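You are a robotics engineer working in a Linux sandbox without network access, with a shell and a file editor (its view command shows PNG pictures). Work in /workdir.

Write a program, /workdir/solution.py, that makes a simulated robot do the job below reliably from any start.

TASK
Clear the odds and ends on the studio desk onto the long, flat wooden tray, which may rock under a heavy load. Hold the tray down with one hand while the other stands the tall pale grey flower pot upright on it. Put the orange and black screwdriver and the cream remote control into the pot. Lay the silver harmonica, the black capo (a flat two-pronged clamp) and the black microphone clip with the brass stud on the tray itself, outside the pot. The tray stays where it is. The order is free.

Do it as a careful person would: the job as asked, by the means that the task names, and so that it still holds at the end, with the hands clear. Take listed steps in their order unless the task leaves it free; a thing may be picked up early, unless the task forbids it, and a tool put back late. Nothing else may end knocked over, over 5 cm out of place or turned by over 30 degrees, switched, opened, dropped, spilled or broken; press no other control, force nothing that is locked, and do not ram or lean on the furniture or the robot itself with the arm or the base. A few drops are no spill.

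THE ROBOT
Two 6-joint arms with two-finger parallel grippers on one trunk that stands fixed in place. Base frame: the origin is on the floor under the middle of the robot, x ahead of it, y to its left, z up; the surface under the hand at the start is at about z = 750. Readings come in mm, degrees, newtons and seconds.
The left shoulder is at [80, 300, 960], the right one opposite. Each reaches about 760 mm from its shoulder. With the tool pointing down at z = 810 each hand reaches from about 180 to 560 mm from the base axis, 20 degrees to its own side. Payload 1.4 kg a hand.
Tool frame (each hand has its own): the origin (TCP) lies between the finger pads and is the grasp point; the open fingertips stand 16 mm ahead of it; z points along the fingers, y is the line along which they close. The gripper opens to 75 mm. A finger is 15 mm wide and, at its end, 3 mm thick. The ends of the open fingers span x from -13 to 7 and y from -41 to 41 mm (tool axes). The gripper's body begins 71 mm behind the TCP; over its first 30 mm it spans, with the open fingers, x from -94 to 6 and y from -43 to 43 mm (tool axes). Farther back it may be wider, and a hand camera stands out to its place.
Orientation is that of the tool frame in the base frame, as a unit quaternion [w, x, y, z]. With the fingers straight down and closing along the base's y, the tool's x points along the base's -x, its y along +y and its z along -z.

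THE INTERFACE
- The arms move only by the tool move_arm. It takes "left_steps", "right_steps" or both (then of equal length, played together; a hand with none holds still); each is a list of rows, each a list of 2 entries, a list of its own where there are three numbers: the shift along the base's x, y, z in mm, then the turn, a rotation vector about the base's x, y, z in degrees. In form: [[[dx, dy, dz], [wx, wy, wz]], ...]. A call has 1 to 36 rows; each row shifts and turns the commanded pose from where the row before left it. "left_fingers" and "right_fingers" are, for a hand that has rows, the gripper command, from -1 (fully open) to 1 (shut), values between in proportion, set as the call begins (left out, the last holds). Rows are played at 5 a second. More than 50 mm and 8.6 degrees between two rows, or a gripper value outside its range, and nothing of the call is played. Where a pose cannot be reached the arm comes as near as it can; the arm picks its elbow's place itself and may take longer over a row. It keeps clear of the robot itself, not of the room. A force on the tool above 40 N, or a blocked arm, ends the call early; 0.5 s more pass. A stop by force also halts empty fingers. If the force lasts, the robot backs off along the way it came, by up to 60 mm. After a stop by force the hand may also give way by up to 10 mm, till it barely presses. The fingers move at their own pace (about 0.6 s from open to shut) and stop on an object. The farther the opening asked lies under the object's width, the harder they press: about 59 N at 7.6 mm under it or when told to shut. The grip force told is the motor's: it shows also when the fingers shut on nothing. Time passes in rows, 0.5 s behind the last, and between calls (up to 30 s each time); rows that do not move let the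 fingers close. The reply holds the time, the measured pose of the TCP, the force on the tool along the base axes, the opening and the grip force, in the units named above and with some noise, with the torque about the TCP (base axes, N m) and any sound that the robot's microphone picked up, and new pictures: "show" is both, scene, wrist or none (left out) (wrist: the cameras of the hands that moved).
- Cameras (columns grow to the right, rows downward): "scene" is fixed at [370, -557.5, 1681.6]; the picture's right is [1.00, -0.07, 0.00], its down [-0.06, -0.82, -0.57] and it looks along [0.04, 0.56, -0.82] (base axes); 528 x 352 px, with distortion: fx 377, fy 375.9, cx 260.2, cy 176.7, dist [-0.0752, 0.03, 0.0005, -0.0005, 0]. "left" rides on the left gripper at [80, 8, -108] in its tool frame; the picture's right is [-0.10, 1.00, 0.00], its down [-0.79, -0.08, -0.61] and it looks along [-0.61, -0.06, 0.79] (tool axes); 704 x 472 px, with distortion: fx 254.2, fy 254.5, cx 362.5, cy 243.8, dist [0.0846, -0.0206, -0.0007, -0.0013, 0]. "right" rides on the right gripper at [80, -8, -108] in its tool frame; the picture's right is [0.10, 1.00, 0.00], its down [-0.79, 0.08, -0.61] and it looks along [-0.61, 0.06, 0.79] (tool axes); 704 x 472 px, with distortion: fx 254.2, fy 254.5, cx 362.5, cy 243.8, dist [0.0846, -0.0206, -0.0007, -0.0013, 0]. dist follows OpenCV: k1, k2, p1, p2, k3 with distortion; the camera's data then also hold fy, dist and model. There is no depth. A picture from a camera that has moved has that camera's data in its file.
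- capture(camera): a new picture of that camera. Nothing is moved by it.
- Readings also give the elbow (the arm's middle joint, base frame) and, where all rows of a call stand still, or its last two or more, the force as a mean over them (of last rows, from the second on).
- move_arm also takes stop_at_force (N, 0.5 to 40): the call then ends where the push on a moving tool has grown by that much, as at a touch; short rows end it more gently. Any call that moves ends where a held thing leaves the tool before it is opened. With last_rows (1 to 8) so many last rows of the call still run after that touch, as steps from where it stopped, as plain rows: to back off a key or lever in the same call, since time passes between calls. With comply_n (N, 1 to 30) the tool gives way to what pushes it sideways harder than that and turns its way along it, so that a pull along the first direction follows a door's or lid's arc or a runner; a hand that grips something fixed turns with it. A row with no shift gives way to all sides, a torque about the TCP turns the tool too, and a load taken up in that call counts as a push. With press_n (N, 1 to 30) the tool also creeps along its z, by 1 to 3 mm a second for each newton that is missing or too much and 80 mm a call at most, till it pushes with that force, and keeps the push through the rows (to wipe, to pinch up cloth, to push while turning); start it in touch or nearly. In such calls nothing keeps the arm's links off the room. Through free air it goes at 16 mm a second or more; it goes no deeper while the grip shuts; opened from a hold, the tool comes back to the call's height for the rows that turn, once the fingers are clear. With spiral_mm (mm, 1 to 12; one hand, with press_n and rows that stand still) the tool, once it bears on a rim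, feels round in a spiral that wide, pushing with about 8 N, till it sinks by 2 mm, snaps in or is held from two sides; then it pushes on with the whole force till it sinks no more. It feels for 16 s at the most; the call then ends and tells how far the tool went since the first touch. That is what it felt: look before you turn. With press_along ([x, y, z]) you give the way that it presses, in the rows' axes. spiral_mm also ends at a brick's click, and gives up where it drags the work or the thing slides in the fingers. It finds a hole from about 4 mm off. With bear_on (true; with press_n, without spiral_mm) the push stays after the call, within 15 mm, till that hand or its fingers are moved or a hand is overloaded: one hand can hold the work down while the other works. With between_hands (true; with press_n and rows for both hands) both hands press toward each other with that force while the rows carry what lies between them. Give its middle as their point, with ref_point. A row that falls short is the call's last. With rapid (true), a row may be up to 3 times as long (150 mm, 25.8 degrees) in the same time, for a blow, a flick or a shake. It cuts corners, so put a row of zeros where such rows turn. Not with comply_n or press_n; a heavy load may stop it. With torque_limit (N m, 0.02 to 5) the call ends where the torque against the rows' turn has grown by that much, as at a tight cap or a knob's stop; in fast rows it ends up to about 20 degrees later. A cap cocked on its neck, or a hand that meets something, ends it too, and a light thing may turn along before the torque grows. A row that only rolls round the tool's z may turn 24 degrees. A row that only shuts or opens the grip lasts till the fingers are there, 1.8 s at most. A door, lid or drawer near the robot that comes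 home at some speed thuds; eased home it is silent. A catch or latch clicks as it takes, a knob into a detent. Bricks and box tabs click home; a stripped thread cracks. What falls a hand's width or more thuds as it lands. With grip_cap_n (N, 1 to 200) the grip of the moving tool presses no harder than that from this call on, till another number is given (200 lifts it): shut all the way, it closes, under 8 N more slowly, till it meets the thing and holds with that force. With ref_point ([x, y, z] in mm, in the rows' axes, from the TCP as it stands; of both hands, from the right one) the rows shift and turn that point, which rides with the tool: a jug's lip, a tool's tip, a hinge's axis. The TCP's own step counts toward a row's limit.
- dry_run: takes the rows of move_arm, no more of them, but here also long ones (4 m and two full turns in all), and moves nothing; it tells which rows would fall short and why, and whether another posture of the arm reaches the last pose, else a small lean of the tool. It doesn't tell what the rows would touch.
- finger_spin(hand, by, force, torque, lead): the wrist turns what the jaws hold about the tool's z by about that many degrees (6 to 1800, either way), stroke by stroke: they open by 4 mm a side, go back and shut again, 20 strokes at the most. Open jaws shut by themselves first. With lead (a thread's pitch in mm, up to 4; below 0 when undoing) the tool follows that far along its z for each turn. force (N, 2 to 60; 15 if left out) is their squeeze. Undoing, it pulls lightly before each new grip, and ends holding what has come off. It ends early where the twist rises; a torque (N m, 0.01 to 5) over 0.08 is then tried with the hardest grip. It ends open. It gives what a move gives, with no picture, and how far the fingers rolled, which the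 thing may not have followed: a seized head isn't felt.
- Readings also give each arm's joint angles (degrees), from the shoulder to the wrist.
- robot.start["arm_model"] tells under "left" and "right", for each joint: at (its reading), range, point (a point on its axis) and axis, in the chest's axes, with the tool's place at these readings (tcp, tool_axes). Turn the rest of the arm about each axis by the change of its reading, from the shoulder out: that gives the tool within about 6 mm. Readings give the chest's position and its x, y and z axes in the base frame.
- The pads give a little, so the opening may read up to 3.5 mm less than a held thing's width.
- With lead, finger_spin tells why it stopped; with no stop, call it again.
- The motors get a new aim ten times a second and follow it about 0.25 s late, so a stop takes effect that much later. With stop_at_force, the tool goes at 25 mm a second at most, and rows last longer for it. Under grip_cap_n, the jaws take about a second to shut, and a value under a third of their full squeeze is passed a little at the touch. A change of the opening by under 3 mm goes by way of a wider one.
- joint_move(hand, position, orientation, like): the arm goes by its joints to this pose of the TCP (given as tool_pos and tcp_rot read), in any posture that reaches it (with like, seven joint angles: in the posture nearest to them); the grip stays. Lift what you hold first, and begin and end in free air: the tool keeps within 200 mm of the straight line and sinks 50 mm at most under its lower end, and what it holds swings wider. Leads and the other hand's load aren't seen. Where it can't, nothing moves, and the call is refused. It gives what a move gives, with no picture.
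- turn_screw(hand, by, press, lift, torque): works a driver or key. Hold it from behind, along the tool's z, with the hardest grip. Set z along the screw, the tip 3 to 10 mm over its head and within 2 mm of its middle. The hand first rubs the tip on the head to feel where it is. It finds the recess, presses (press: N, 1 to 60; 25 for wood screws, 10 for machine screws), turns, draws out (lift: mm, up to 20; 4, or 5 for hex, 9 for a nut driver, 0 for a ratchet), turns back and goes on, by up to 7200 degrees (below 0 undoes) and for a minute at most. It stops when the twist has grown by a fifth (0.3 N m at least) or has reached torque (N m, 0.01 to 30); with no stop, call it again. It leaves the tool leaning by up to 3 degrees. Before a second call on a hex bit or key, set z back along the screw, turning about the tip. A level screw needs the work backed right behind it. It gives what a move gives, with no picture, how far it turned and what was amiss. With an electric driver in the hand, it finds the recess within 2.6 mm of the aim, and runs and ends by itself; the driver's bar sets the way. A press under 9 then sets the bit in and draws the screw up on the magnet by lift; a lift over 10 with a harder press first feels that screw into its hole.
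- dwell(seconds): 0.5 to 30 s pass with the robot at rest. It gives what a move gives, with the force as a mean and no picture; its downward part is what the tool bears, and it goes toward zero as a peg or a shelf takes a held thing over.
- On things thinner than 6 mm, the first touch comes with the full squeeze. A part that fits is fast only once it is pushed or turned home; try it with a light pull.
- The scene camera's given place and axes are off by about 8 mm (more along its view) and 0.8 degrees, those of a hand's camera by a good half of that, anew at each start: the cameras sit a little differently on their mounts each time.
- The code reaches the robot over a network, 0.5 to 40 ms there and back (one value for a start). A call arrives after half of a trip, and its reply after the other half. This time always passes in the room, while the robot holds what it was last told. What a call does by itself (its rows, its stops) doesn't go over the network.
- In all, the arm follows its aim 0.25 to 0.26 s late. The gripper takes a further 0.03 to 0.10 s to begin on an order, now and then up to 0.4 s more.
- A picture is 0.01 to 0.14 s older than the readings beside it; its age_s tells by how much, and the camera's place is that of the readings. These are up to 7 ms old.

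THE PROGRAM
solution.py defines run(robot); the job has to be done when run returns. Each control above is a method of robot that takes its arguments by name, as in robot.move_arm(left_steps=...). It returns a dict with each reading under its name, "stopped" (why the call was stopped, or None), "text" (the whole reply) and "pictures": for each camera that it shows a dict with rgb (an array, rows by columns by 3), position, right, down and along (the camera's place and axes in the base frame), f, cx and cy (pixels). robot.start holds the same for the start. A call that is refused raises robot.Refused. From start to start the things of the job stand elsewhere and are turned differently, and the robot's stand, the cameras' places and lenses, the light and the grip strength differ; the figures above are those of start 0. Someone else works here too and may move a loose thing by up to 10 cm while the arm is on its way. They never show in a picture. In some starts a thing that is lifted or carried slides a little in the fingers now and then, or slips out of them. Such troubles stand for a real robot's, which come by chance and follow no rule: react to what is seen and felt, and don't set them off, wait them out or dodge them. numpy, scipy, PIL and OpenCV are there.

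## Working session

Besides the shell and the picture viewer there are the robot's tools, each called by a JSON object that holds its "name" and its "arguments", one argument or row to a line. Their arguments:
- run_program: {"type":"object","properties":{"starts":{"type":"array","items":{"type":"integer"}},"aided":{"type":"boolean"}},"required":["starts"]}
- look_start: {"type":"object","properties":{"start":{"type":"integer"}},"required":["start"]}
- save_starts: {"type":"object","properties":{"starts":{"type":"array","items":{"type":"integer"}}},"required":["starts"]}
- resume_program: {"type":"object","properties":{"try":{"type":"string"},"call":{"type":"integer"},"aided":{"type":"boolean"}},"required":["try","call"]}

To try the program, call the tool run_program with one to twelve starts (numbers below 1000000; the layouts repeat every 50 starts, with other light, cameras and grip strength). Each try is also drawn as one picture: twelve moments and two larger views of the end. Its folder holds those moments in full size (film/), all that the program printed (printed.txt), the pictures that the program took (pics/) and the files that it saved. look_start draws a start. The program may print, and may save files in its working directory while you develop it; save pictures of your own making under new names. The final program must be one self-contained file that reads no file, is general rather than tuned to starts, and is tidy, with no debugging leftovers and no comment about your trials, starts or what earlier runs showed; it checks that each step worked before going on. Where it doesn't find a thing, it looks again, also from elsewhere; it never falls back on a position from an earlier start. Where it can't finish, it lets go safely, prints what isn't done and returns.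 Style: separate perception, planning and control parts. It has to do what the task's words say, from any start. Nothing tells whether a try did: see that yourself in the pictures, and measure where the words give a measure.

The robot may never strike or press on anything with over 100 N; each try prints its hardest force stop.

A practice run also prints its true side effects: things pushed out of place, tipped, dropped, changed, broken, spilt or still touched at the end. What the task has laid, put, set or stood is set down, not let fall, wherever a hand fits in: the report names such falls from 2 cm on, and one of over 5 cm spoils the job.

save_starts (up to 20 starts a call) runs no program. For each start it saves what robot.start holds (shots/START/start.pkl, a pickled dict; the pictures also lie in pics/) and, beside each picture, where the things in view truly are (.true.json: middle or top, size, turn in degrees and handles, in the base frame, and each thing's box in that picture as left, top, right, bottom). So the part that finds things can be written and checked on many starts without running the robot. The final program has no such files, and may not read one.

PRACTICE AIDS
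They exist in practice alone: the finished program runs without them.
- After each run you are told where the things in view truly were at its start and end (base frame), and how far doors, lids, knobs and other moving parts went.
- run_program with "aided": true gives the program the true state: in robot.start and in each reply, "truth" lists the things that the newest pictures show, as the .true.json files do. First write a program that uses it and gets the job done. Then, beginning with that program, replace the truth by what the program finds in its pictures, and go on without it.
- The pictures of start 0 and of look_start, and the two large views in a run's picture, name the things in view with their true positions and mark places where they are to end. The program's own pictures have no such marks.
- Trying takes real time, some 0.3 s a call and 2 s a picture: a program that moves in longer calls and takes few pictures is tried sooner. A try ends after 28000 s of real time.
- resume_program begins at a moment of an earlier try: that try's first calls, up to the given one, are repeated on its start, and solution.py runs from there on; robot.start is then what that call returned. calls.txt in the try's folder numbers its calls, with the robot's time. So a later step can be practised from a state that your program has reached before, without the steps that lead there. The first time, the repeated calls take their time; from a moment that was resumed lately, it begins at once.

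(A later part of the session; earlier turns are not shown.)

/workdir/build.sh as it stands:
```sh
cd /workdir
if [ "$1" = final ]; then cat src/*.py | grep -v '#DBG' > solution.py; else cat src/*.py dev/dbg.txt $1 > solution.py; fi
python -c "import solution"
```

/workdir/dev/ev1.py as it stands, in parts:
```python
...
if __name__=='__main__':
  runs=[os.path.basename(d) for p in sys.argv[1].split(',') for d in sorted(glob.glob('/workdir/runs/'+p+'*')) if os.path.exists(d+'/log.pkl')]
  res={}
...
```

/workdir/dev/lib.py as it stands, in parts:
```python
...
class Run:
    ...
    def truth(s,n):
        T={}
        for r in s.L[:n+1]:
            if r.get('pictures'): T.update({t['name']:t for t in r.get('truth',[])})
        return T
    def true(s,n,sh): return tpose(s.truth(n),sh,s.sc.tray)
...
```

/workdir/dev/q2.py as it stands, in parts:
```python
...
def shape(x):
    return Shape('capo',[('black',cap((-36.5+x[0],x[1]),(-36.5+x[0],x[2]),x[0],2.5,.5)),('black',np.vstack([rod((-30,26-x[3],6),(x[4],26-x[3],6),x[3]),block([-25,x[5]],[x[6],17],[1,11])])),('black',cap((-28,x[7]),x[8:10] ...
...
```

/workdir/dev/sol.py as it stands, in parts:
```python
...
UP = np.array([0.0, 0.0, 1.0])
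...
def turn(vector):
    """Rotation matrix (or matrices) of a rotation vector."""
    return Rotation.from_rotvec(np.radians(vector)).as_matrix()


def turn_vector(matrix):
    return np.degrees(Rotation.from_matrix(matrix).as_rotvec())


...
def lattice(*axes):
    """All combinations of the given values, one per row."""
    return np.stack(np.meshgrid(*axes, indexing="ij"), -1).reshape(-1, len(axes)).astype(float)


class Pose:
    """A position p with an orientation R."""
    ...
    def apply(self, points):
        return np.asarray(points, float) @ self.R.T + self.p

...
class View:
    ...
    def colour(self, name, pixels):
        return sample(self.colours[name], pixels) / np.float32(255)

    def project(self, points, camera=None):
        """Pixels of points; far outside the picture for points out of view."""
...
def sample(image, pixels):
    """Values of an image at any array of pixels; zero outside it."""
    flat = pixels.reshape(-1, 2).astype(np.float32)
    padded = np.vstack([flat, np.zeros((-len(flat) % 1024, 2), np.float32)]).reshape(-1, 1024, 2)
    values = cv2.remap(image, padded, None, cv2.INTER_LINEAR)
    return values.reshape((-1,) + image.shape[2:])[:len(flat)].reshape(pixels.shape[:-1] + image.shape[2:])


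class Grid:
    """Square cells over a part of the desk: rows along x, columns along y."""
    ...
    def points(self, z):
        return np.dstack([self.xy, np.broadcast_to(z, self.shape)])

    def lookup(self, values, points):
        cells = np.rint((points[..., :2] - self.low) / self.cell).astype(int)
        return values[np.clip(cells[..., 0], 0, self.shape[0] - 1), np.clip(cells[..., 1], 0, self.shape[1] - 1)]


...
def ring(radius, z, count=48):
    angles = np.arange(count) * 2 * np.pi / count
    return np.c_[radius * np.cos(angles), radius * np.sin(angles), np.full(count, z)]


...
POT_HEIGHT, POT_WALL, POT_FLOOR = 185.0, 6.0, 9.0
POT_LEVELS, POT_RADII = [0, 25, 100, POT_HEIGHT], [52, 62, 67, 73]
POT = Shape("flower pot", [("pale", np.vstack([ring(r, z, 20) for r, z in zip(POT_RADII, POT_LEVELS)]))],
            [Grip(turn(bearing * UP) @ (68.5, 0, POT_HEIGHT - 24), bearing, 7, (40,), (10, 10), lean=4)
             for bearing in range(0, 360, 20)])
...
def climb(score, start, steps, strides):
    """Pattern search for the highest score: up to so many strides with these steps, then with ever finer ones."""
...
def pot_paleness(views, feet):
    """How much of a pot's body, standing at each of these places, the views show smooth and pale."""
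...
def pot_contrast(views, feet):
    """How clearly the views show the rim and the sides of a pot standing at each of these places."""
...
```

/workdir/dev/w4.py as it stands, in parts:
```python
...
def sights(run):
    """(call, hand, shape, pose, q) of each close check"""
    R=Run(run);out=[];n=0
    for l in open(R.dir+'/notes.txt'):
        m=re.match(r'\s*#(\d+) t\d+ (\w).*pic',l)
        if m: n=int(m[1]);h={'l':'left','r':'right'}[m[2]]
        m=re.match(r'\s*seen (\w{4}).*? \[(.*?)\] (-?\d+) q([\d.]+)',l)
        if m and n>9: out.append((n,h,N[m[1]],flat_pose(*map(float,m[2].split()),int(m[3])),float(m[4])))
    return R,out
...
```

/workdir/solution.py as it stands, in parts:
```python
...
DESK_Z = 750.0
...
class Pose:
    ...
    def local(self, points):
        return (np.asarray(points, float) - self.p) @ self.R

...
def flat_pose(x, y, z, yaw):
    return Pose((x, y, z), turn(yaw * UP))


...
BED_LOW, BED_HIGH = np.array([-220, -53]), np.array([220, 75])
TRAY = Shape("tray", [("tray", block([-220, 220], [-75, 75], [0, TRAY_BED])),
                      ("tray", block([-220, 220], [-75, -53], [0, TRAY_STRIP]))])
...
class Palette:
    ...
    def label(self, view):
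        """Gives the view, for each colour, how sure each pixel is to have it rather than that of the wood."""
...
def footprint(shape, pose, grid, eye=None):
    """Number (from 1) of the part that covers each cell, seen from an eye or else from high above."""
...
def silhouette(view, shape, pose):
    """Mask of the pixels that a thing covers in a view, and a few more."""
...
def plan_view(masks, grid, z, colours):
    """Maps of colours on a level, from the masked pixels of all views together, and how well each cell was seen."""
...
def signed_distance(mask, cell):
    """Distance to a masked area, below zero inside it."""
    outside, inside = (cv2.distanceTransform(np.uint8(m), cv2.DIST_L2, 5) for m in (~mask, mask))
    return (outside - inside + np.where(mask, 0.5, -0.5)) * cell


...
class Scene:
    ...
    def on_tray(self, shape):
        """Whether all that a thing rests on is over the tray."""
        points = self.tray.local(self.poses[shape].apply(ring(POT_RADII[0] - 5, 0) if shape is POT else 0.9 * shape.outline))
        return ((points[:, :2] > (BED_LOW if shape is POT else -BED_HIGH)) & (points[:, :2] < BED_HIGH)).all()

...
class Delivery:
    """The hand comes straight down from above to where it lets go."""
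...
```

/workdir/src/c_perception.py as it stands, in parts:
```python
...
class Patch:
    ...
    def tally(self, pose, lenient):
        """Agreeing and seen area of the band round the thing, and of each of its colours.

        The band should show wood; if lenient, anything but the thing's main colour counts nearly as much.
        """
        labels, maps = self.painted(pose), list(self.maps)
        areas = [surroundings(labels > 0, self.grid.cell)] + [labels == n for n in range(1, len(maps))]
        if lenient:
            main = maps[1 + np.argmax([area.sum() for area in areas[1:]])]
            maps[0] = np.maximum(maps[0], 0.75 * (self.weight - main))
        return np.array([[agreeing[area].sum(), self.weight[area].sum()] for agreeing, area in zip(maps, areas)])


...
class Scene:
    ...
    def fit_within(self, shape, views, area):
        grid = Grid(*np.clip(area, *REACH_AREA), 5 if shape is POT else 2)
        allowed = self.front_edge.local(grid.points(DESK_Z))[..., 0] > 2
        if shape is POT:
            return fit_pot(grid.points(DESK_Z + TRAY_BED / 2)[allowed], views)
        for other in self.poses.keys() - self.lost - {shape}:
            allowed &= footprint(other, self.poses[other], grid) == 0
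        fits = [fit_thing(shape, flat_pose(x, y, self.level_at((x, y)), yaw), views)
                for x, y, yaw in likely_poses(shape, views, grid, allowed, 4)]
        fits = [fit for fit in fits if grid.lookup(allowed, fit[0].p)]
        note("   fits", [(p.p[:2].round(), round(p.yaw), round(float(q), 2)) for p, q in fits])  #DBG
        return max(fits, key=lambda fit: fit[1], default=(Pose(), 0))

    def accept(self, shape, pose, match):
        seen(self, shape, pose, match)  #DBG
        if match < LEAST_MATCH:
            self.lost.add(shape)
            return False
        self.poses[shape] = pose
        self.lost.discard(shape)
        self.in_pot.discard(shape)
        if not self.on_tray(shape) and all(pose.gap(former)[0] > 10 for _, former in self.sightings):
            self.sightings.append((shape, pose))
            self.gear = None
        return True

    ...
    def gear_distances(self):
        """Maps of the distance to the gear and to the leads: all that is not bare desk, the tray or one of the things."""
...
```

```bash
cd /workdir && cp dev/src_022/c_perception.py src/ && python - <<'E'
from dev.ed import sub
sub('c','''        The band should show wood; if lenient, anything but the thing's main colour counts nearly as much.
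''','''        The band should show wood.  If lenient, other colours count nearly as much, and even the thing's
        main colour counts a little, since glare and neighbours may share it.
''',
'''0.75 * (self.weight - main))''','''0.75 * self.weight - 0.4 * main)''',
'''        fits = [fit for fit in fits if grid.lookup(allowed, fit[0].p)]
''','''        fits = [(pose, match * (1 - 0.35 * self.share_on_gear(shape, pose)))
                for pose, match in fits if grid.lookup(allowed, pose.p)]
''',
'''    def accept(self, shape, pose, match):
''','''    def share_on_gear(self, shape, pose):
        """How much of a thing at this pose would lie on gear; told only for things that the overview showed."""
        if all(shape is not known for known, _ in self.sightings):
            return 0.0
        return (self.grid.lookup(self.gear_distances()[0], pose.apply(0.7 * shape.points)) < 0).mean()

    def accept(self, shape, pose, match):
''')
E
cd dev; python ev1.py 019,020,021,022 harm capo micr; sed -n '/PLAN flower/,/PLAN remote/p' ../runs/022_start28/notes.txt | cut -c1-200 | head -120
```

```text
harmonica 54 mean [ 0.76 -0.13 -0.05 -0.54] sd [0.06 2.09 1.81 1.21] min [ 0.55 -5.83 -3.71 -4.81] max [0.85 3.67 3.69 3.13]
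   worst [('022/27', 29, 0.55), ('021/26', 25, 0.65), ('021/26', 11, 0.65), ('021/23', 12, 0.66)] [('022/27', 29, -5, -3), ('020/23', 41, -6, 0), ('021/23', 12, -5, -2), ('021/26', 11, -5, 3)]
microphone clip 48 mean [ 0.77 -0.01  0.09  0.  ] sd [0.05 1.53 1.38 0.99] min [ 0.59 -3.23 -2.77 -1.19] max [0.84 2.92 3.45 2.  ]
   worst [('020/19', 30, 0.59), ('020/19', 44, 0.65), ('021/24', 45, 0.69), ('022/30', 45, 0.7)] [('021/25', 45, -3, -2), ('020/19', 156, 1, 3), ('021/23', 154, -2, -3), ('019/17', 180, 0, 3)]
capo 49 mean [ 0.76 -0.   -0.02  0.64] sd [0.05 2.   1.92 0.8 ] min [ 0.66 -3.7  -3.79 -0.69] max [0.87 6.06 4.14 2.  ]
   worst [('022/27', 68, 0.66), ('021/24', 51, 0.67), ('020/19', 62, 0.67), ('019/15', 51, 0.67)] [('019/17', 63, 6, -3), ('020/20', 151, -3, -4), ('022/28', 51, 1, 4), ('022/31', 163, -4, -2)]
PLAN flower pot c0.7 right grip8 op40 [ 549.6 -151.1  920.8] z [0.23, 0.45, -0.86] -> [30. 24.  8.] [403.3 -19.8 925.8] [0.23, 0.45, -0.86]
  #68 t161 r n5 {'fingers': -0.07} [ 418.6 -167.2  825.8] F [0.36, -0.58, -2.15] w 40.0 0.2  
  #69 t165 r n15  [ 546.5 -148.4  977.1] F [-10.16, -2.24, -4.02] w 40.0 0.0 pic 
      err [0.5 1.4 1.4] 0.5
  #70 t166 l n1  [279.4 290.6 962.8] F [1.62, -0.24, 0.13] w 75.2 0.1 pic 
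   seen flower pot [ 616.5 -168.5  751. ] 0 q0.84 off [0.8 0.4 1. ] -90 tilt 0 @ 70
  #71 t169 l n5 {'fingers': 0.57} [279.4 290.7 962.8] F [0.33, -0.25, -0.44] w 16.5 0.0  
  #72 t173 l n17  [503.6 125.3 831.2] F [-12.0, 4.3, -0.1] w 16.5 0.1  
      err [ 2.5 -1.   1.9] 0.4
  #73 t175 l n6  [500.  126.2 782.4] F [3.8, -1.1, 0.5] w 16.5 0.0  
      err [-1.  -0.1 -3.9] 0.3
  #74 t176 l n3  [502.3 125.6 779.6] F [0.2, 0.9, 2.0] w 16.5 0.2  
      err [ 1.2 -0.7  5.3] 0.4
  #75 t178 l n5 {'press_n': 6.0, 's_along': [0.0, 0.0, -1.0], 'bear_on': 1.0} [501.7 125.9 775.3] F [-0.46, 0.55, 4.71] w 16.5 0.2   left_still pressing with=6
  #76 t179 r n3  [ 547.8 -149.9  955. ] F [7.38, 1.93, 2.33] w 40.0 0.1 pic  left_still pressing with=6
      err [ 0.5 -1.3 -3.8] 0.3
   seen flower pot [ 618.6 -170.1  752. ] 0 q0.84 off [ 2.9 -1.3  2. ] -90 tilt 0 @ 76
  #77 t180 r n2  [ 549.4 -151.2  944.9] F [6.6, 2.0, 1.3] w 40.0 0.1   left_still pressing with=6
      err [-1.  -0.6 -0.9] 0.3
  #78 t181 r n3  [ 551.6 -150.8  931.1] F [6.2, 1.2, 1.5] w 40.0 0.1   left_still pressing with=6
      err [ 0.3  0.1 -0.7] 0.2
  #79 t183 r n4  [ 552.2 -151.7  922.4] F [3.6, 1.8, 0.9] w 40.0 0.1   left_still pressing with=6
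      err [ 0.1 -0.4  3.6] 0.2
  #80 t185 r n5 {'fingers': 1.0} [ 550.2 -150.9  922. ] F [2.27, 0.83, 1.97] w 8.2 54.9   left_still pressing with=6
  #81 t186 r n5  [ 551.  -150.2  923.9] F [-3.7, -1.9, -6.8] w 8.1 55.1   left_still pressing with=6
      err [0.7 0.7 1.8] 0.5
  #82 t188 r n7  [ 551.3 -149.8  965. ] F [-13.8, -2.7, -12.1] w 8.1 55.1   left_still pressing with=6
      err [ 2.3  0.3 -1.8] 0.5
  #83 t189 r n1  [ 551.3 -149.7  965.2] F [-8.3, -2.15, -9.98] w 8.1 55.0 pic  left_still pressing with=6
   peek true-model [-1.8 -2.3 -4.5] yaw 89 tilt 1 1 foot 791.0 797 @ 83
  #84 t193 r n22  [ 486.8  -47.3 1001.5] F [-6.7, -3.6, -4.1] w 0.1 41.7  stopped in row 16 (right hand): the held thing left the tool; the commanded pose is now the measured one left_still pressing w
TROUBLE a move was stopped in row 16 (right hand): the held thing left the tool
  #85 t195 r n5  [ 488.9  -46.9 1036.9] F [-7.7, -3.8, -4.3] w 0.1 42.4   left_still pressing with=6
      err [ 2.1  0.4 -4.6] 0.4
  #86 t197 l n7  [498.9 127.3 801.7] F [3.7, -0.5, -3.4] w 16.5 0.1  
      err [ -2.9   1.6 -28.1] 0.7
  #87 t198 l n4  [506.3 123.9 842.9] F [-8.7, 3.6, -0.7] w 16.5 0.2  
      err [ 4.5 -1.8 13.1] 1.6
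  #88 t202 l n17  [278.  290.2 953.9] F [4.4, -1.2, 0.9] w 16.5 0.0  
      err [-2.   0.2 -6.1] 0.6
  #89 t204 l n5 {'fingers': -1.0} [278.2 290.4 953.8] F [2.25, -1.02, 0.8] w 74.6 0.1  
  #90 t208 r n18  [ 280.7 -291.3  961.5] F [3.5, 1.0, 2.3] w 0.1 41.9  
      err [ 0.7 -1.3  1.5] 0.3
  #91 t210 r n5 {'fingers': -1.0} [ 279.2 -291.6  961.1] F [2.49, 0.3, 0.87] w 74.9 0.1  
search flower pot
  #92 t211 l n1  [278.  290.5 953.7] F [2.38, -0.45, 0.7] w 74.6 0.1 pic 
  #93 t212 r n1  [ 279.1 -291.6  961.1] F [1.88, 0.28, 0.85] w 74.9 0.0 pic 
   seen flower pot [549.1 -92.5 754. ] 0 q0.40 off [9.3 0.3 7. ] 88 tilt 7 @ 93
  #94 t214 l n1  [278.  290.5 953.6] F [2.44, -0.68, 0.8] w 74.6 0.0 pic 
  #95 t215 r n1  [ 279.  -291.6  961. ] F [1.77, 0.15, 0.58] w 74.9 0.1 pic 
  #96 t217 l n3  [369.4 289.9 973.3] F [-4.84, -0.4, -2.29] w 74.6 0.0 pic 
  #96 t217 r n3  [ 370.4 -290.8  973.9] F [-5.16, -0.47, -2.27] w 74.9 0.0 pic 
  #97 t219 l n8  [440.9 300.6 985. ] F [-2.62, -0.94, -1.11] w 74.6 0.0 pic 
  #97 t219 r n5  [ 388.2 -128.7  985.3] F [-3.41, -2.02, -1.54] w 74.9 0.0 pic 
  #98 t222 l n8  [529.9 269.  990.2] F [-8.41, 1.49, -3.5] w 74.6 0.2 pic 
  #98 t222 r n8  [ 473.2 -141.2  989.6] F [-1.85, -0.82, -0.82] w 74.9 0.0 pic 
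  #99 t225 l n5  [519.5 129.  989.8] F [-4.98, 2.07, -1.95] w 74.6 0.1 pic 
  #99 t225 r n11  [ 519.9 -128.7  989.9] F [-3.19, -1.43, -1.0] w 74.9 0.1 pic 
  #100 t228 l n11  [468.8 142.1 988.9] F [7.55, -3.1, 2.93] w 74.6 0.1 pic 
  #100 t228 r n5  [ 528.6 -272.   990.1] F [-5.4, -0.32, -2.67] w 74.9 0.0 pic 
  #101 t231 l n7  [390.2 129.4 986.1] F [0.62, -0.12, -0.45] w 74.6 0.1 pic 
  #101 t231 r n8  [ 440.9 -299.4  983.6] F [3.75, 0.43, 0.71] w 74.9 0.0 pic 
  #102 t233 l n6  [280.9 289.6 960.7] F [3.26, -0.51, 1.29] w 74.6 0.0 pic 
  #102 t233 r n8  [ 280.8 -289.5  962.8] F [3.29, 1.23, 1.45] w 74.9 0.2 pic 
   seen flower pot [543.5 -95.  754. ] 0 q0.47 off [ 3.7 -2.2  7. ] 88 tilt 7 @ 102
   fits [(array([576., 102.]), -92, 0.75), (array([580., 209.]), 87, 0.38), (array([ 450., -535.]), -105, 0.12), (array([ 459., -433.]), 90, 0.13)]
   seen screwdriver [575.6 102.4 750. ] -92 q0.75 off [-0.4  1.2  0. ] -2 tilt 0 @ 102
   fits [(array([ 381., -316.]), -90, 0.8), (array([422., 383.]), -90, 0.16), (array([454., 330.]), -1, 0.3), (array([ 421., -296.]), 177, 0.21)]
   seen remote control [ 380.9 -315.6  750. ] -90 q0.80 off [ 0.3 -2.   0. ] 0 tilt 0 @ 102
   fits [(array([457., 170.]), -180, 0.68), (array([ 466., -491.]), -99, 0.37), (array([445., 330.]), 4, 0.38), (array([ 496., -296.]), 5, 0.08)]
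   seen harmonica [457.  169.8 758. ] -180 q0.68 off [ 0.9 -0.6  0. ] 0 tilt 0 @ 102
   fits [(array([ 445., -169.]), -90, 0.65), (array([474., 332.]), -33, 0.24), (array([607., 333.]), -36, 0.23), (array([ 472., -505.]), -111, 0.13)]
   seen capo [ 444.6 -168.9  758. ] -90 q0.65 off [-0.1 -0.2  0. ] 0 tilt 0 @ 102
   fits [(array([444., 103.]), -91, 0.71), (array([ 460., -498.]), 154, 0.14), (array([ 649., -519.]), -24, 0.12), (array([ 458., -485.]), 159, 0.15)]
   seen microphone clip [444.  102.8 758. ] -91 q0.71 off [1.  0.4 0. ] -1 tilt 0 @ 102
   follow flower pot 2 q0.30/0.33
   pot place 30.0 33 [0, 7, 1]
PLAN flower pot c0.0 right grip11 op40 [ 490.7 -139.3  921.3] z [0.05, 0.04, -1.0] -> [30. 24.  8.] [417.  -83.  925.3] [0.05, 0.04, -1.0]
  #103 t250 r n5 {'fingers': -0.07} [ 280.1 -289.6  962.4] F [1.05, 0.22, 0.22] w 40.1 0.1  
  #104 t257 r n34  [ 486.9 -141.8  974.9] F [-3.11, -1.97, -1.3] w 40.1 0.0 pic 
      err [-0.9 -0.  -1.3] 0.3
  #105 t259 l n1  [280.1 289.7 960.5] F [2.45, -0.51, 0.68] w 74.6 0.0 pic 
   follow flower pot 7 q0.47/0.49
   seen flower pot [547.8 -87.4 753. ] 0 q0.69 off [7.9 5.4 6. ] 88 tilt 7 @ 105
PLAN flower pot c0.0 right grip11 op40 [ 494.9 -131.7  920.3] z [0.05, 0.04, -1.0] -> [30. 24.  8.] [417.  -83.  925.3] [0.05, 0.04, -1.0]
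  #106 t261 r n1  [ 491.9 -134.4  975.5] F [-8.09, -4.58, -3.18] w 40.1 0.1 pic 
      err [-0.1 -0.2  0.4] 0.3
  #107 t262 l n1  [280.1 289.8 960.3] F [2.1, -0.69, 0.39] w 74.6 0.1 pic 
   follow flower pot 3 q0.46/0.52
   seen flower pot [547.  -88.1 754.5] 0 q0.74 off [7.2 4.6 7.5] 88 tilt 7 @ 107
  #108 t266 l n5 {'fingers': 0.57} [280.1 289.7 960.5] F [2.47, -0.28, 0.3] w 16.2 0.1  
  #109 t270 l n17  [503.  126.2 830.6] F [-9.3, 3.7, -0.6] w 16.2 0.0  
      err [ 2.  -0.   1.3] 0.5
  #110 t272 l n6  [500.3 126.3 786. ] F [-0.8, 1.2, 1.4] w 16.2 0.1  
      err [-0.8  0.  -0.3] 0.3
  #111 t273 l n4  [501.  125.8 775.7] F [-4.9, 1.8, 4.0] w 16.2 0.1  
      err [-0.  -0.5  1.4] 0.2
  #112 t274 l n2  [501.2 125.9 775.7] F [3.2, -0.7, 3.2] w 16.2 0.3  
  #113 t275 l n5 {'press_n': 6.0, 's_along': [0.0, 0.0, -1.0], 'bear_on': 1.0} [501.2 125.9 775.3] F [3.67, -1.1, 6.55] w 16.2 0.1   left_still pressing with=6
  #114 t277 r n2  [ 492.8 -134.8  959.3] F [7.55, 3.89, 2.31] w 40.1 0.0 pic  left_still pressing with=6
      err [ 0.7 -0.5 -2.4] 0.4
   seen flower pot [551.2 -91.4 753. ] 0 q0.72 off [11.4  1.4  6. ] 88 tilt 7 @ 114
  #115 t278 r n3  [ 497.1 -137.3  947.3] F [-0.9, 0.2, -0.1] w 40.1 0.0   left_still pressing with=6
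      err [ 0.  -0.4  1. ] 0.2
  #116 t280 r n4  [ 497.4 -136.4  931.9] F [7.5, 3.3, 2.5] w 40.1 0.1   left_still pressing with=6
      err [-0.4 -0.2 -0.4] 0.2
  #117 t281 r n4  [ 500.6 -134.8  921. ] F [-8.9, -5.6, -1.2] w 40.1 0.3   left_still pressing with=6
      err [2.1 0.8 1.8] 0.8
  #118 t283 r n5 {'fingers': 1.0} [ 496.8 -138.4  918.7] F [-2.88, -1.79, -0.16] w 9.6 55.1   left_still pressing with=6
  #119 t284 r n5  [ 498.  -138.5  920.1] F [-3.3, -1.4, -5.1] w 9.6 54.9   left_still pressing with=6
      err [ 1.2 -0.1  1.4] 0.3
  #120 t286 r n7  [ 497.4 -136.   965.9] F [-6.7, -3.4, -9.6] w 9.6 54.8   left_still pressing with=6
      err [ 1.4  1.8 -1.2] 0.8
  #121 t287 r n1  [ 497.4 -135.9  965.9] F [-5.48, -2.93, -9.11] w 9.6 55.3 pic  left_still pressing with=6
   peek true-model [-14.6   9.9   5.1] yaw -76 tilt 0 1 foot 804.0 799 @ 121
  #122 t290 r n12  [418.3 -81.6 958.2] F [5.3, 4.3, -4.4] w 9.6 54.5   left_still pressing with=6
      err [ 1.3  1.4 -2.1] 0.6
  #123 t291 r n3  [416.9 -84.3 940.9] F [5.4, 4.5, -5.1] w 9.6 54.9   left_still pressing with=6
      err [-0.1 -1.3  0.6] 0.3
  #124 t295 r n16  [407.1 -86.5 925.8] F [5.6, 2.7, 4.4] w 9.6 55.6   left_still pressing with=6
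```

```bash
cd /workdir && python - <<'E'
from dev.ed import sub
sub('c',('def pot_contrast','def pot_contents'),'''def pot_contrast(views, feet, R):
    """How clearly the views show the rim and the sides of a pot with this orientation at each of these places."""
    total, seen = np.zeros(len(feet)), np.full(len(feet), 15.0)
    levels = np.linspace(25, 175, 12)
    radii = np.interp(levels, POT_LEVELS, POT_RADII)
    rim = np.array([ring(POT_RADII[-1] + off, POT_HEIGHT, 24) for off in (2.5, -2.5, -2.5 - POT_WALL, 2.5 - POT_WALL)])
    for view in views:
        dx, dy, dz = ((view.camera.p - feet) @ R).T
        aside = np.arccos(np.minimum((POT_RADII[-1] + 0.07 * (dz - POT_HEIGHT)) / np.hypot(dx, dy), 1))
        pairs = [np.broadcast_to(np.hstack([rim[:2], rim[2:]]), (len(feet), 2, 48, 3))]
        for bearing in (np.arctan2(dy, dx) + aside, np.arctan2(dy, dx) - aside):
            outward = np.c_[np.cos(bearing), np.sin(bearing), 0 * bearing][:, None, None]
            pairs.append(outward * (radii + [[2.5], [-2.5]])[..., None] + levels[:, None] * UP)
        pixels = view.project(feet[:, None, None] + np.concatenate(pairs, 2) @ R.T)
        tones, clear = sample(view.tone, pixels), sample(view.clear, pixels).min(1)
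        step = np.linalg.norm((tones[:, 0] - tones[:, 1]) * (1, 2, 2), axis=2)
        edge = view.colour("pale", pixels[:, 1]) * step ** 2 / (step ** 2 + 0.1 ** 2)
        total, seen = total + (clear * edge).sum(1), seen + clear.sum(1)
    return total / seen


def fit_pot(feet, views, strides=6, R=np.eye(3)):
    """The pot's pose near the best of these places, and how well it fits (0 to 1).

    It is taken to stand straight, unless it fits clearly better leaning.
    """
    paleness = pot_paleness(views, feet)
    palest = np.argsort(paleness)[-2500:]
    foot = feet[palest[(paleness[palest] * pot_contrast(views, feet[palest], R) ** 2).argmax()]]

    def posed(x):
        return Pose(x[:3], turn([*x[3:], 0])) @ Pose(-POT_HEIGHT * UP)

    def score(x):
        pose = posed(x)
        return pot_contrast(views, pose.p[None], pose.R)[0] - 3e-4 * (pose.p[2] - foot[2]) ** 2 - 5e-4 * x[3:] @ x[3:]

    mouth = Pose(foot, R).apply(POT_HEIGHT * UP)
    best, contrast = climb(score, (*mouth, 0, 0), (3, 3, 2, 0, 0), strides)
    leaning, leaning_contrast = climb(score, (*best[:3], *turn_vector(R)[:2]), (3, 3, 2, 2, 2), strides)
    fit_pot.dbg = (contrast, leaning_contrast, leaning[3:])  #DBG
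    if leaning_contrast > contrast + CLEAR_GAIN:
        best, contrast = leaning, leaning_contrast
    return posed(best), contrast * min(1.0, pot_paleness(views, posed(best).p[None])[0] / 0.35)


''',
'''            for step in np.vstack([np.diag(steps), -np.diag(steps)]) * size:
''','''            for step in np.vstack([moves, -moves]) * size:
''',
'''    best, top = np.array(start, float), score(np.array(start, float))
''','''    best, top = np.array(start, float), score(np.array(start, float))
    moves = np.diag(steps)[np.nonzero(steps)]
''',
'''EXPECTATION = 0.13 ''','''CLEAR_GAIN = 0.05
EXPECTATION = 0.13 ''',
'''fit_pot(feet.reshape(-1, 3), views, strides)''','''fit_pot(feet.reshape(-1, 3), views, strides, known.R)''',
'''view.project(pose.p + ring(POT_RADII[-1] - POT_WALL - 6, POT_HEIGHT))''','''view.project(pose.apply(ring(POT_RADII[-1] - POT_WALL - 6, POT_HEIGHT)))''')
E
cd dev && cat > g2.py <<'E'
"""pot fits with lean: at each logged sighting and in the hand"""
from w4 import *
sol.note=lambda *a:None
for p in sys.argv[1].split(','):
  for d in sorted(glob.glob('/workdir/runs/'+p+'*')):
    run=os.path.basename(d);R=Run(run);pics=[];out=run[:3]+'/'+run[9:];inpot=False
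    for l in open(d+'/notes.txt'):
        m=re.match(r'\s*#(\d+) t\d+ (\w)',l)
        if m: pics=(pics if pics and (' n1 ' in l or int(m[1])<8) else [])+[(int(m[1]),{'l':'left','r':'right'}[m[2]])]*(' pic' in l)
        if l.startswith('PLAN'): inpot=l.startswith('PLAN flower')
        held='peek' in l and inpot
        if ('seen flower' in l or held) and pics:
            n=pics[-1][0];t=R.truth(n)['flower pot'];T=R.true(n,POT);R.sc.poses={};V=[R.view(*x) for x in pics[-12:]]
            t0=time.process_time()
            feet=Grid(T.p[:2]-22,T.p[:2]+25,4).points(T.p[2]+2).reshape(-1,3);P,q=fit_pot(feet,V);c=P.apply(92*UP)-T.p;a,b,ln=fit_pot.dbg
            out+=f" | {'H' if held else ''}{n}x{len(V)} {q:.2f} ({c[0]:.0f},{c[1]:.0f}) t{t['tilt']:.0f}/{np.hypot(*ln):.0f} +{100*(b-a):.0f}".replace('0.','.').replace('-0','0')
    print(out,flush=True)
E
time python g2.py 019,020,021,022
```

```text
019/15 | 7x12 .75 (1,0) t0/0 +0 | 70x2 .71 (-1,2) t0/0 +1 | 77x1 .68 (1,-2) t0/0 +0 | H84x1 .61 (4,4) t2/2 +13 | 94x2 .68 (2,-1) t0/0 +0 | 99x2 .71 (3,-2) t0/0 +0 | 106x1 .68 (5,-2) t0/1 +4 | H113x1 .63 (10,4) t2/0 +1 | H117x1 .70 (5,-1) t0/1 +1 | 129x3 .64 (-1,-1) t0/1 +1 | 181x2 .70 (2,0) t0/1 +0
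019/16 | 7x12 .70 (1,0) t0/0 +0 | 69x2 .71 (2,-1) t0/0 +0 | 76x1 .69 (0,-2) t0/0 +0 | H83x1 .57 (3,1) t3/2 +7 | H88x1 .67 (2,0) t1/0 +0 | 100x3 .72 (3,-2) t0/0 +0 | 152x2 .78 (2,-1) t0/1 +0
019/17 | 7x12 .74 (0,0) t0/0 +0 | 69x2 .71 (0,2) t0/0 +0 | 76x1 .67 (0,2) t0/1 +0 | H83x1 .62 (5,3) t2/0 +1 | H88x1 .65 (6,3) t1/0 +0 | 100x3 .66 (5,1) t0/0 +1 | 177x2 .65 (2,1) t0/0 +0
019/18 | 7x12 .72 (2,0) t0/0 +0 | 68x2 .74 (1,2) t0/1 +1 | 75x1 .69 (-1,-2) t0/2 +1 | H82x1 .58 (8,4) t1/0 +1 | H86x1 .56 (9,8) t3/0 +0 | 98x3 .74 (2,1) t0/0 +0 | 165x2 .82 (0,2) t0/1 +0
020/19 | 7x12 .56 (26,18) t0/1 +1 | 68x2 .71 (-1,1) t0/0 +0 | 68x2 .71 (-1,1) t0/0 +0 | 70x2 .74 (1,-2) t0/1 +2 | 77x1 .74 (2,-5) t0/0 +0 | H84x1 .68 (3,-1) t1/0 +0 | H89x1 .69 (2,0) t1/0 +0 | 101x3 .67 (0,2) t0/1 +1 | 153x2 .78 (1,1) t0/0 +0
020/20 | 7x12 .72 (1,0) t0/0 +0 | 69x2 .67 (-1,3) t0/0 +0 | 76x1 .60 (0,-1) t0/1 +1 | H83x1 .32 (6,10) t0/1 +2 | H88x1 .41 (6,18) t1/0 +0 | 98x2 .65 (2,1) t0/0 +0 | 146x2 .80 (2,0) t0/0 +0
020/22 | 7x12 .70 (0,0) t0/0 +0 | 69x2 .69 (1,1) t0/0 +0 | 76x1 .67 (1,0) t0/0 +2 | H83x1 .57 (1,0) t1/1 +3 | H87x1 .57 (3,2) t0/0 +3 | 97x2 .73 (0,0) t0/0 +1 | 148x2 .83 (1,2) t0/0 +0
020/23 | 7x12 .73 (1,2) t0/0 +0 | 129x2 .70 (-1,5) t0/0 +0 | 136x1 .64 (-2,1) t0/1 +0 | H143x1 .37 (5,7) t2/0 +0 | H148x1 .49 (4,10) t2/0 +0 | 160x3 .63 (2,2) t0/0 +0 | 211x2 .74 (3,5) t0/2 +2
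021/23 | 7x12 .58 (1,3) t0/0 +0 | 71x2 .68 (3,3) t0/0 +1 | 78x1 .69 (5,-1) t0/0 +0 | H85x1 .58 (6,2) t0/0 +2 | H89x1 .65 (-1,0) t1/0 +0 | 101x3 .57 (-2,2) t0/1 +2 | 152x2 .67 (1,1) t0/0 +0
021/24 | 7x12 .75 (0,0) t0/0 +0 | 70x2 .66 (1,-2) t0/0 +0 | 77x1 .70 (-1,-1) t0/0 +0 | H84x1 .57 (4,-2) t1/0 +1 | H89x1 .59 (1,0) t0/0 +2 | 100x3 .73 (1,0) t0/0 +0 | 151x2 .84 (0,2) t0/1 +0
021/25 | 7x12 .74 (1,0) t0/0 +0 | 71x2 .75 (2,-1) t0/0 +0 | 79x1 .74 (2,-2) t0/1 +0 | H86x1 .68 (4,2) t2/0 +0 | H90x1 .57 (12,6) t5/1 +1 | 101x3 .81 (0,0) t0/1 +1 | 150x2 .83 (0,3) t0/1 +0
021/26 | 7x12 .74 (1,0) t0/0 +0 | 70x2 .68 (1,-1) t0/0 +0 | 77x1 .67 (4,-2) t0/0 +0 | H84x1 .54 (6,-1) t1/0 +1 | H89x1 .60 (4,-3) t0/0 +3 | 100x3 .73 (2,0) t0/0 +0 | 151x2 .84 (0,0) t0/0 +0
022/27 | 7x12 .74 (1,0) t0/0 +0 | 87x2 .69 (1,0) t0/0 +0 | 94x1 .67 (2,-2) t0/0 +0 | H101x1 .56 (4,4) t1/2 +9 | H106x1 .59 (1,1) t1/1 +1 | 118x3 .62 (6,-1) t0/1 +1 | 187x2 .81 (2,0) t0/0 +0
022/28 | 7x12 .74 (1,-1) t0/1 +1 | 70x2 .69 (2,0) t0/1 +3 | 76x1 .71 (2,-1) t0/0 +0 | H83x1 .61 (3,0) t1/2 +7 | 93x2 .30 (19,-16) t7/0 +0 | 102x1 .00 (18,-16) t7/0 +0 | 105x2 .48 (6,5) t7/0 +0 | 107x4 .52 (6,5) t7/0 +0 | 114x1 .68 (7,7) t7/6 +13 | H121x1 .61 (6,2) t0/2 +5 | H126x1 .65 (6,7) t2/3 +6 | 138x3 .66 (1,-1) t3/1 +5 | 190x2 .76 (8,2) t3/3 +5
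022/30 | 7x12 .61 (-1,3) t0/0 +0 | 70x2 .67 (0,2) t0/0 +1 | 77x1 .69 (5,1) t0/0 +0 | H84x1 .51 (6,2) t1/1 +4 | H89x1 .49 (9,6) t2/0 +0 | 101x3 .65 (2,2) t0/1 +4 | 151x2 .82 (0,0) t0/1 +0
022/31 | 7x12 .69 (2,0) t0/0 +0 | 76x2 .65 (1,2) t0/0 +2 | 83x1 .63 (-2,0) t0/1 +1 | H90x1 .41 (6,14) t2/3 +12 | H95x1 .42 (4,15) t1/1 +3 | 107x3 .70 (1,1) t0/1 +2 | 157x2 .81 (0,3) t0/0 +0
real	0m43.087s
user	0m42.648s
sys	0m0.690s
```

```bash
cd /workdir && python - <<'E'
from dev.ed import sub
sub('c',('def fit_pot','def pot_contents'),'''def fit_pot(feet, views, strides=6):
    """The pot's pose near the best of these places, and how well it fits (0 to 1).

    It is taken to stand straight, unless it fits clearly better leaning.
    """
    paleness = pot_paleness(views, feet)
    palest = np.argsort(paleness)[-2500:]
    foot = feet[palest[(paleness[palest] * pot_contrast(views, feet[palest], np.eye(3)) ** 2).argmax()]]

    def posed(x):
        """The pose that belongs to a place of the mouth and a lean about x and y."""
        return Pose(x[:3], turn([*x[3:], 0])) @ Pose(-POT_HEIGHT * UP)

    def score(x):
        pose = posed(x)
        return pot_contrast(views, pose.p[None], pose.R)[0] - 3e-4 * ((pose.p[2] - foot[2]) ** 2 + x[3:] @ x[3:])

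    def best_with(lean):
        R = turn(lean)
        mouths = best[:3] + 0.3 * POT_HEIGHT * (R[:, 2] - UP) + lattice(range(-9, 10, 3), range(-9, 10, 3), (-4, 0, 4))
        return np.r_[mouths[pot_contrast(views, mouths - POT_HEIGHT * R[:, 2], R).argmax()], lean[:2]]

    best, contrast = climb(score, (*foot + POT_HEIGHT * UP, 0, 0), (3, 3, 2, 0, 0), strides)
    start = max(map(best_with, np.vstack([ring(3.5, 0, 8), ring(7, 0, 16)])), key=score)
    leaning, leaning_contrast = climb(score, start, (3, 3, 2, 1, 1), strides)
    fit_pot.dbg = (contrast, leaning_contrast, leaning[3:])  #DBG
    if leaning_contrast > contrast + CLEAR_GAIN:
        best, contrast = leaning, leaning_contrast
    return posed(best), contrast * min(1.0, pot_paleness(views, posed(best).p[None])[0] / 0.35)


''','''views, strides, known.R)''','''views, strides)''')
E
cd dev; sed -i "s/(' n1 ' in l or int(m\[1\])<8)/(' n1 ' in l or int(m[1])<8 or 95<int(m[1])<103 and '28' in run)/" g2.py; time python g2.py 018,019,020,021,022 | sed 's/ | H[^|]*//g'
```

```text
018/12 | 7x12 .71 (0,0) t0/0 +0 | 69x2 .65 (2,-2) t0/0 +0 | 76x1 .59 (0,-2) t0/3 +-7| H87x1 .40 (11,12) t1/2 +8 | 99x3 .67 (3,-1) t0/3 +-1 | 149x2 .78 (2,1) t0/1 +-1
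018/13 | 7x12 .73 (1,0) t0/1 +0 | 70x2 .67 (3,0) t0/1 +1 | 77x1 .66 (0,-1) t0/2 +-4| H90x1 .57 (6,2) t1/0 +0 | 101x3 .72 (4,2) t0/3 +4 | 151x2 .84 (1,2) t0/2 +-1
018/14 | 7x12 .70 (1,0) t0/1 +1 | 71x2 .69 (2,1) t0/0 +0 | 78x1 .65 (2,-1) t0/3 +-6| H90x1 .59 (2,3) t1/3 +-10 | 102x3 .74 (3,0) t0/2 +1 | 153x2 .84 (0,2) t0/0 +0
018/33 | 7x12 .73 (1,0) t0/0 +0 | 69x2 .69 (4,-3) t0/1 +-1 | 76x1 .68 (0,1) t0/4 +-6| H88x1 .60 (6,1) t1/3 +-11 | 99x3 .70 (1,1) t0/3 +1 | 148x2 .83 (0,0) t0/1 +0
019/15 | 7x12 .75 (1,0) t0/0 +0 | 70x2 .71 (-1,2) t0/1 +2 | 77x1 .68 (1,-2) t0/3 +-7| 94x2 .68 (2,-1) t0/2 +-2 | 99x2 .71 (3,-2) t0/2 +1 | 106x1 .68 (5,-2) t0/2 +4| H117x1 .70 (5,-1) t0/3 +-1 | 129x3 .64 (-1,-1) t0/3 +-1 | 181x2 .70 (2,0) t0/0 +0
019/16 | 7x12 .70 (1,0) t0/2 +-3 | 69x2 .71 (2,-1) t0/1 +-4 | 76x1 .69 (0,-2) t0/1 +0| H88x1 .67 (2,0) t1/3 +-6 | 100x3 .72 (3,-2) t0/3 +-1 | 152x2 .78 (2,-1) t0/1 +0
019/17 | 7x12 .74 (0,0) t0/0 +-1 | 69x2 .71 (0,2) t0/0 +0 | 76x1 .67 (0,2) t0/2 +0| H88x1 .65 (6,3) t1/3 +-8 | 100x3 .66 (5,1) t0/1 +2 | 177x2 .65 (2,1) t0/3 +-4
019/18 | 7x12 .72 (2,0) t0/0 +0 | 68x2 .74 (1,2) t0/2 +-6 | 75x1 .69 (-1,-2) t0/5 +1| H86x1 .70 (2,1) t3/1 +14 | 98x3 .74 (2,1) t0/2 +-2 | 165x2 .82 (0,2) t0/1 +1
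020/19 | 7x12 .56 (26,18) t0/1 +1 | 68x2 .71 (-1,1) t0/1 +1 | 68x2 .71 (-1,1) t0/1 +1 | 70x2 .74 (1,-2) t0/1 +2 | 77x1 .74 (2,-5) t0/1 +-1| H89x1 .69 (2,0) t1/2 +0 | 101x3 .67 (0,2) t0/4 +2 | 153x2 .78 (1,1) t0/3 +-2
020/20 | 7x12 .72 (1,0) t0/0 +-1 | 69x2 .67 (-1,3) t0/0 +-1 | 76x1 .60 (0,-1) t0/1 +-1| H88x1 .41 (6,18) t1/3 +-2 | 98x2 .65 (2,1) t0/3 +-3 | 146x2 .80 (2,0) t0/1 +0
020/22 | 7x12 .70 (0,0) t0/1 +0 | 69x2 .69 (1,1) t0/3 +-9 | 76x1 .67 (1,0) t0/3 +-4| H87x1 .57 (3,2) t0/3 +-6 | 97x2 .73 (0,0) t0/1 +2 | 148x2 .83 (1,2) t0/1 +0
020/23 | 7x12 .73 (1,2) t0/0 +0 | 129x2 .70 (-1,5) t0/1 +1 | 136x1 .64 (-2,1) t0/4 +-4| H148x1 .49 (4,10) t2/3 +-3 | 160x3 .63 (2,2) t0/3 +3 | 211x2 .74 (3,5) t0/2 +3
021/23 | 7x12 .58 (1,3) t0/1 +0 | 71x2 .68 (3,3) t0/1 +1 | 78x1 .69 (5,-1) t0/3 +-2| H89x1 .65 (-1,0) t1/3 +1 | 101x3 .57 (-2,2) t0/6 +3 | 152x2 .67 (1,1) t0/1 +0
021/24 | 7x12 .75 (0,0) t0/0 +0 | 70x2 .66 (1,-2) t0/0 +0 | 77x1 .70 (-1,-1) t0/2 +-1| H89x1 .59 (1,0) t0/5 +-8 | 100x3 .73 (1,0) t0/3 +-3 | 151x2 .84 (0,2) t0/0 +0
021/25 | 7x12 .74 (1,0) t0/1 +0 | 71x2 .75 (2,-1) t0/3 +-1 | 79x1 .74 (2,-2) t0/2 +0| H90x1 .69 (3,0) t5/3 +12 | 101x3 .81 (0,0) t0/3 +0 | 150x2 .83 (0,3) t0/1 +1
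021/26 | 7x12 .74 (1,0) t0/0 +0 | 70x2 .68 (1,-1) t0/1 +0 | 77x1 .67 (4,-2) t0/1 +0| H89x1 .60 (4,-3) t0/3 +-9 | 100x3 .73 (2,0) t0/3 +-3 | 151x2 .84 (0,0) t0/1 +0
022/27 | 7x12 .74 (1,0) t0/1 +0 | 87x2 .69 (1,0) t0/1 +-3 | 94x1 .67 (2,-2) t0/1 +-1| H106x1 .59 (1,1) t1/3 +-10 | 118x3 .62 (6,-1) t0/6 +2 | 187x2 .81 (2,0) t0/1 +0
022/28 | 7x12 .74 (1,-1) t0/1 +1 | 70x2 .69 (2,0) t0/1 +2 | 76x1 .71 (2,-1) t0/1 +-1| 93x2 .42 (7,-7) t7/7 +12 | 102x12 .68 (1,0) t7/7 +20 | 105x2 .63 (2,-2) t7/8 +15 | 107x4 .68 (-1,0) t7/8 +15 | 114x1 .71 (12,9) t7/7 +15| H126x1 .68 (3,-1) t2/2 +10 | 138x3 .61 (3,-2) t3/4 +5 | 190x2 .76 (8,2) t3/3 +5
022/30 | 7x12 .61 (-1,3) t0/0 +0 | 70x2 .67 (0,2) t0/0 +1 | 77x1 .69 (5,1) t0/0 +0| H89x1 .49 (9,6) t2/3 +-3 | 101x3 .65 (2,2) t0/2 +2 | 151x2 .82 (0,0) t0/1 +0
022/31 | 7x12 .69 (2,0) t0/0 +0 | 76x2 .65 (1,2) t0/1 +2 | 83x1 .63 (-2,0) t0/3 +-5| H95x1 .42 (4,15) t1/3 +4 | 107x3 .70 (1,1) t0/1 +2 | 157x2 .81 (0,3) t0/1 +0
real	1m28.823s
user	1m27.843s
sys	0m1.100s
```

```bash
cd /workdir && python - <<'E'
from dev.ed import sub
sub('c','''CLEAR_GAIN = 0.05
''','''CLEAR_GAIN = 0.08       # what the pot's fit must gain by a lean for the lean to be believed
''',
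('    def on_tray','    def learn_from'),'''    def on_tray(self, shape):
        """Whether a thing rests level, with all that it rests on over the tray."""
        pose = self.poses[shape]
        base, low = (ring(POT_RADII[0] - 3, 0), BED_LOW) if shape is POT else (0.9 * shape.outline, -BED_HIGH)
        points = self.tray.local(pose.apply(base))[:, :2]
        return pose.tilt < 4 and ((points > low) & (points < BED_HIGH + 3)).all()

''',
('    def gear_distances',''),'''    def gear_distances(self):
        """Maps of the distance to the gear and to the leads: all but the bare desk, the tray and the things."""
        if self.gear is None:
            masks = {view: view.of_desk.copy() for view in self.overview}
            for (view, mask), sighting in itertools.product(masks.items(), self.sightings):
                mask *= 1 - silhouette(view, *sighting)
            maps, seen = plan_view(masks, self.grid, DESK_Z + 2, ["desk", "tray"])
            by_tray = signed_distance(footprint(TRAY, self.tray, self.grid) > 0, self.grid.cell) < 8
            nearest_seen = ndimage.distance_transform_edt(seen < 0.02, return_distances=False, return_indices=True)
            taken = (maps["desk"] + np.where(by_tray, 1, 0.25) * maps["tray"] < 0.3)[tuple(nearest_seen)]
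            taken &= self.front_edge.local(self.grid.points(DESK_Z))[..., 0] > 8
            for sighting in self.sightings:
                taken &= signed_distance(footprint(*sighting, self.grid) > 0, self.grid.cell) > 3
            pieces, _ = ndimage.label(taken, np.ones((3, 3)))
            bulky = ndimage.binary_opening(taken, np.ones((5, 5)))
            slim = taken & (np.bincount(pieces.ravel())[pieces] > 25)
            self.gear = signed_distance(bulky, self.grid.cell), signed_distance(slim, self.grid.cell)
        return self.gear
''')
sub('a','''        return np.degrees(np.arctan2(self.R[1, 0], self.R[0, 0]))
''','''        return np.degrees(np.arctan2(self.R[1, 0], self.R[0, 0]))

    @property
    def tilt(self):
        return np.degrees(np.arctan2(np.hypot(*self.R[:2, 2]), self.R[2, 2]))
''')
sub('d','POT_LANE = 24.0','POT_LANE = 26.0     # how far behind the tray\'s middle line the pot is lowered, to miss the raised strip',
'''            options = [Delivery(grasp.pose(flat_pose(*pot_place, yaw)), 35, (yaw / 30) ** 2) for yaw in range(-60, 61, 10)]
''','''            # The pot may swivel a little between the pads; that should take it along the tray, not across it.
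            releases = {yaw: grasp.pose(flat_pose(*pot_place, yaw)) for yaw in range(-60, 61, 10)}
            options = [Delivery(pose, 35, (yaw / 35) ** 2 + 2 * (pose.R[:, 1] @ self.scene.tray.R[:, 0]) ** 2)
                       for yaw, pose in releases.items()]
''')
E
sh build.sh final && awk 'length>120{print FILENAME":"FNR": "$0}' src/*.py | grep -v DBG; python -m pyflakes solution.py 2>&1 | head; wc -l solution.py
```

```text
src/d_planning.py:82:         coarse = np.array([(0, 0, -5), (-30, 0, -50), (-44, 0, -90), (-44, 0, -150), (70, 0, -110)]), [45, 65, 75, 55, 35]
src/d_planning.py:132:         """Poses along a free way between two poses, or None; by a road map whose roads are tested as they are needed."""
src/d_planning.py:218:         for opening, flip, roll, pitch in lattice(grip.openings, (-90, 90), range(-grip.most_roll, grip.most_roll + 1, 5),
src/d_planning.py:257:     priced = [replace(option, cost=option.cost + extra) for option, extra in zip(options, extra_costs) if extra < np.inf]
src/d_planning.py:344:         costs = ((from_pot.max() - from_pot) / 30 + (spots[:, 1] + 25) / 60 + np.linalg.norm(middles - now.p, axis=1) / 250
src/d_planning.py:370:             cost = abs(yaw) / 90 + abs(lean) / 40 + (y / 45) ** 2 + 4 * np.exp(-SIDE[hand] * (spot - pot_place)[1] / 120)
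src/d_planning.py:381:         choices = lattice(range(-100, 101, 20), (-15, 0, 15), (5, -5, -15, -30), (230, 280, 330, 370, 410), (-0.3, -0.45))
src/d_planning.py:387:             costs = self.room(hand, self.scene.poses).judge([[pose, pose.shifted(-15 * UP)] for pose in poses], FULL_OPENING)
src/e_control.py:87:         """Lowers the hand through a pose until it lags behind its aim: it, or what it holds, then rests on something."""
python3.13: No module named pyflakes
1968 solution.py
```

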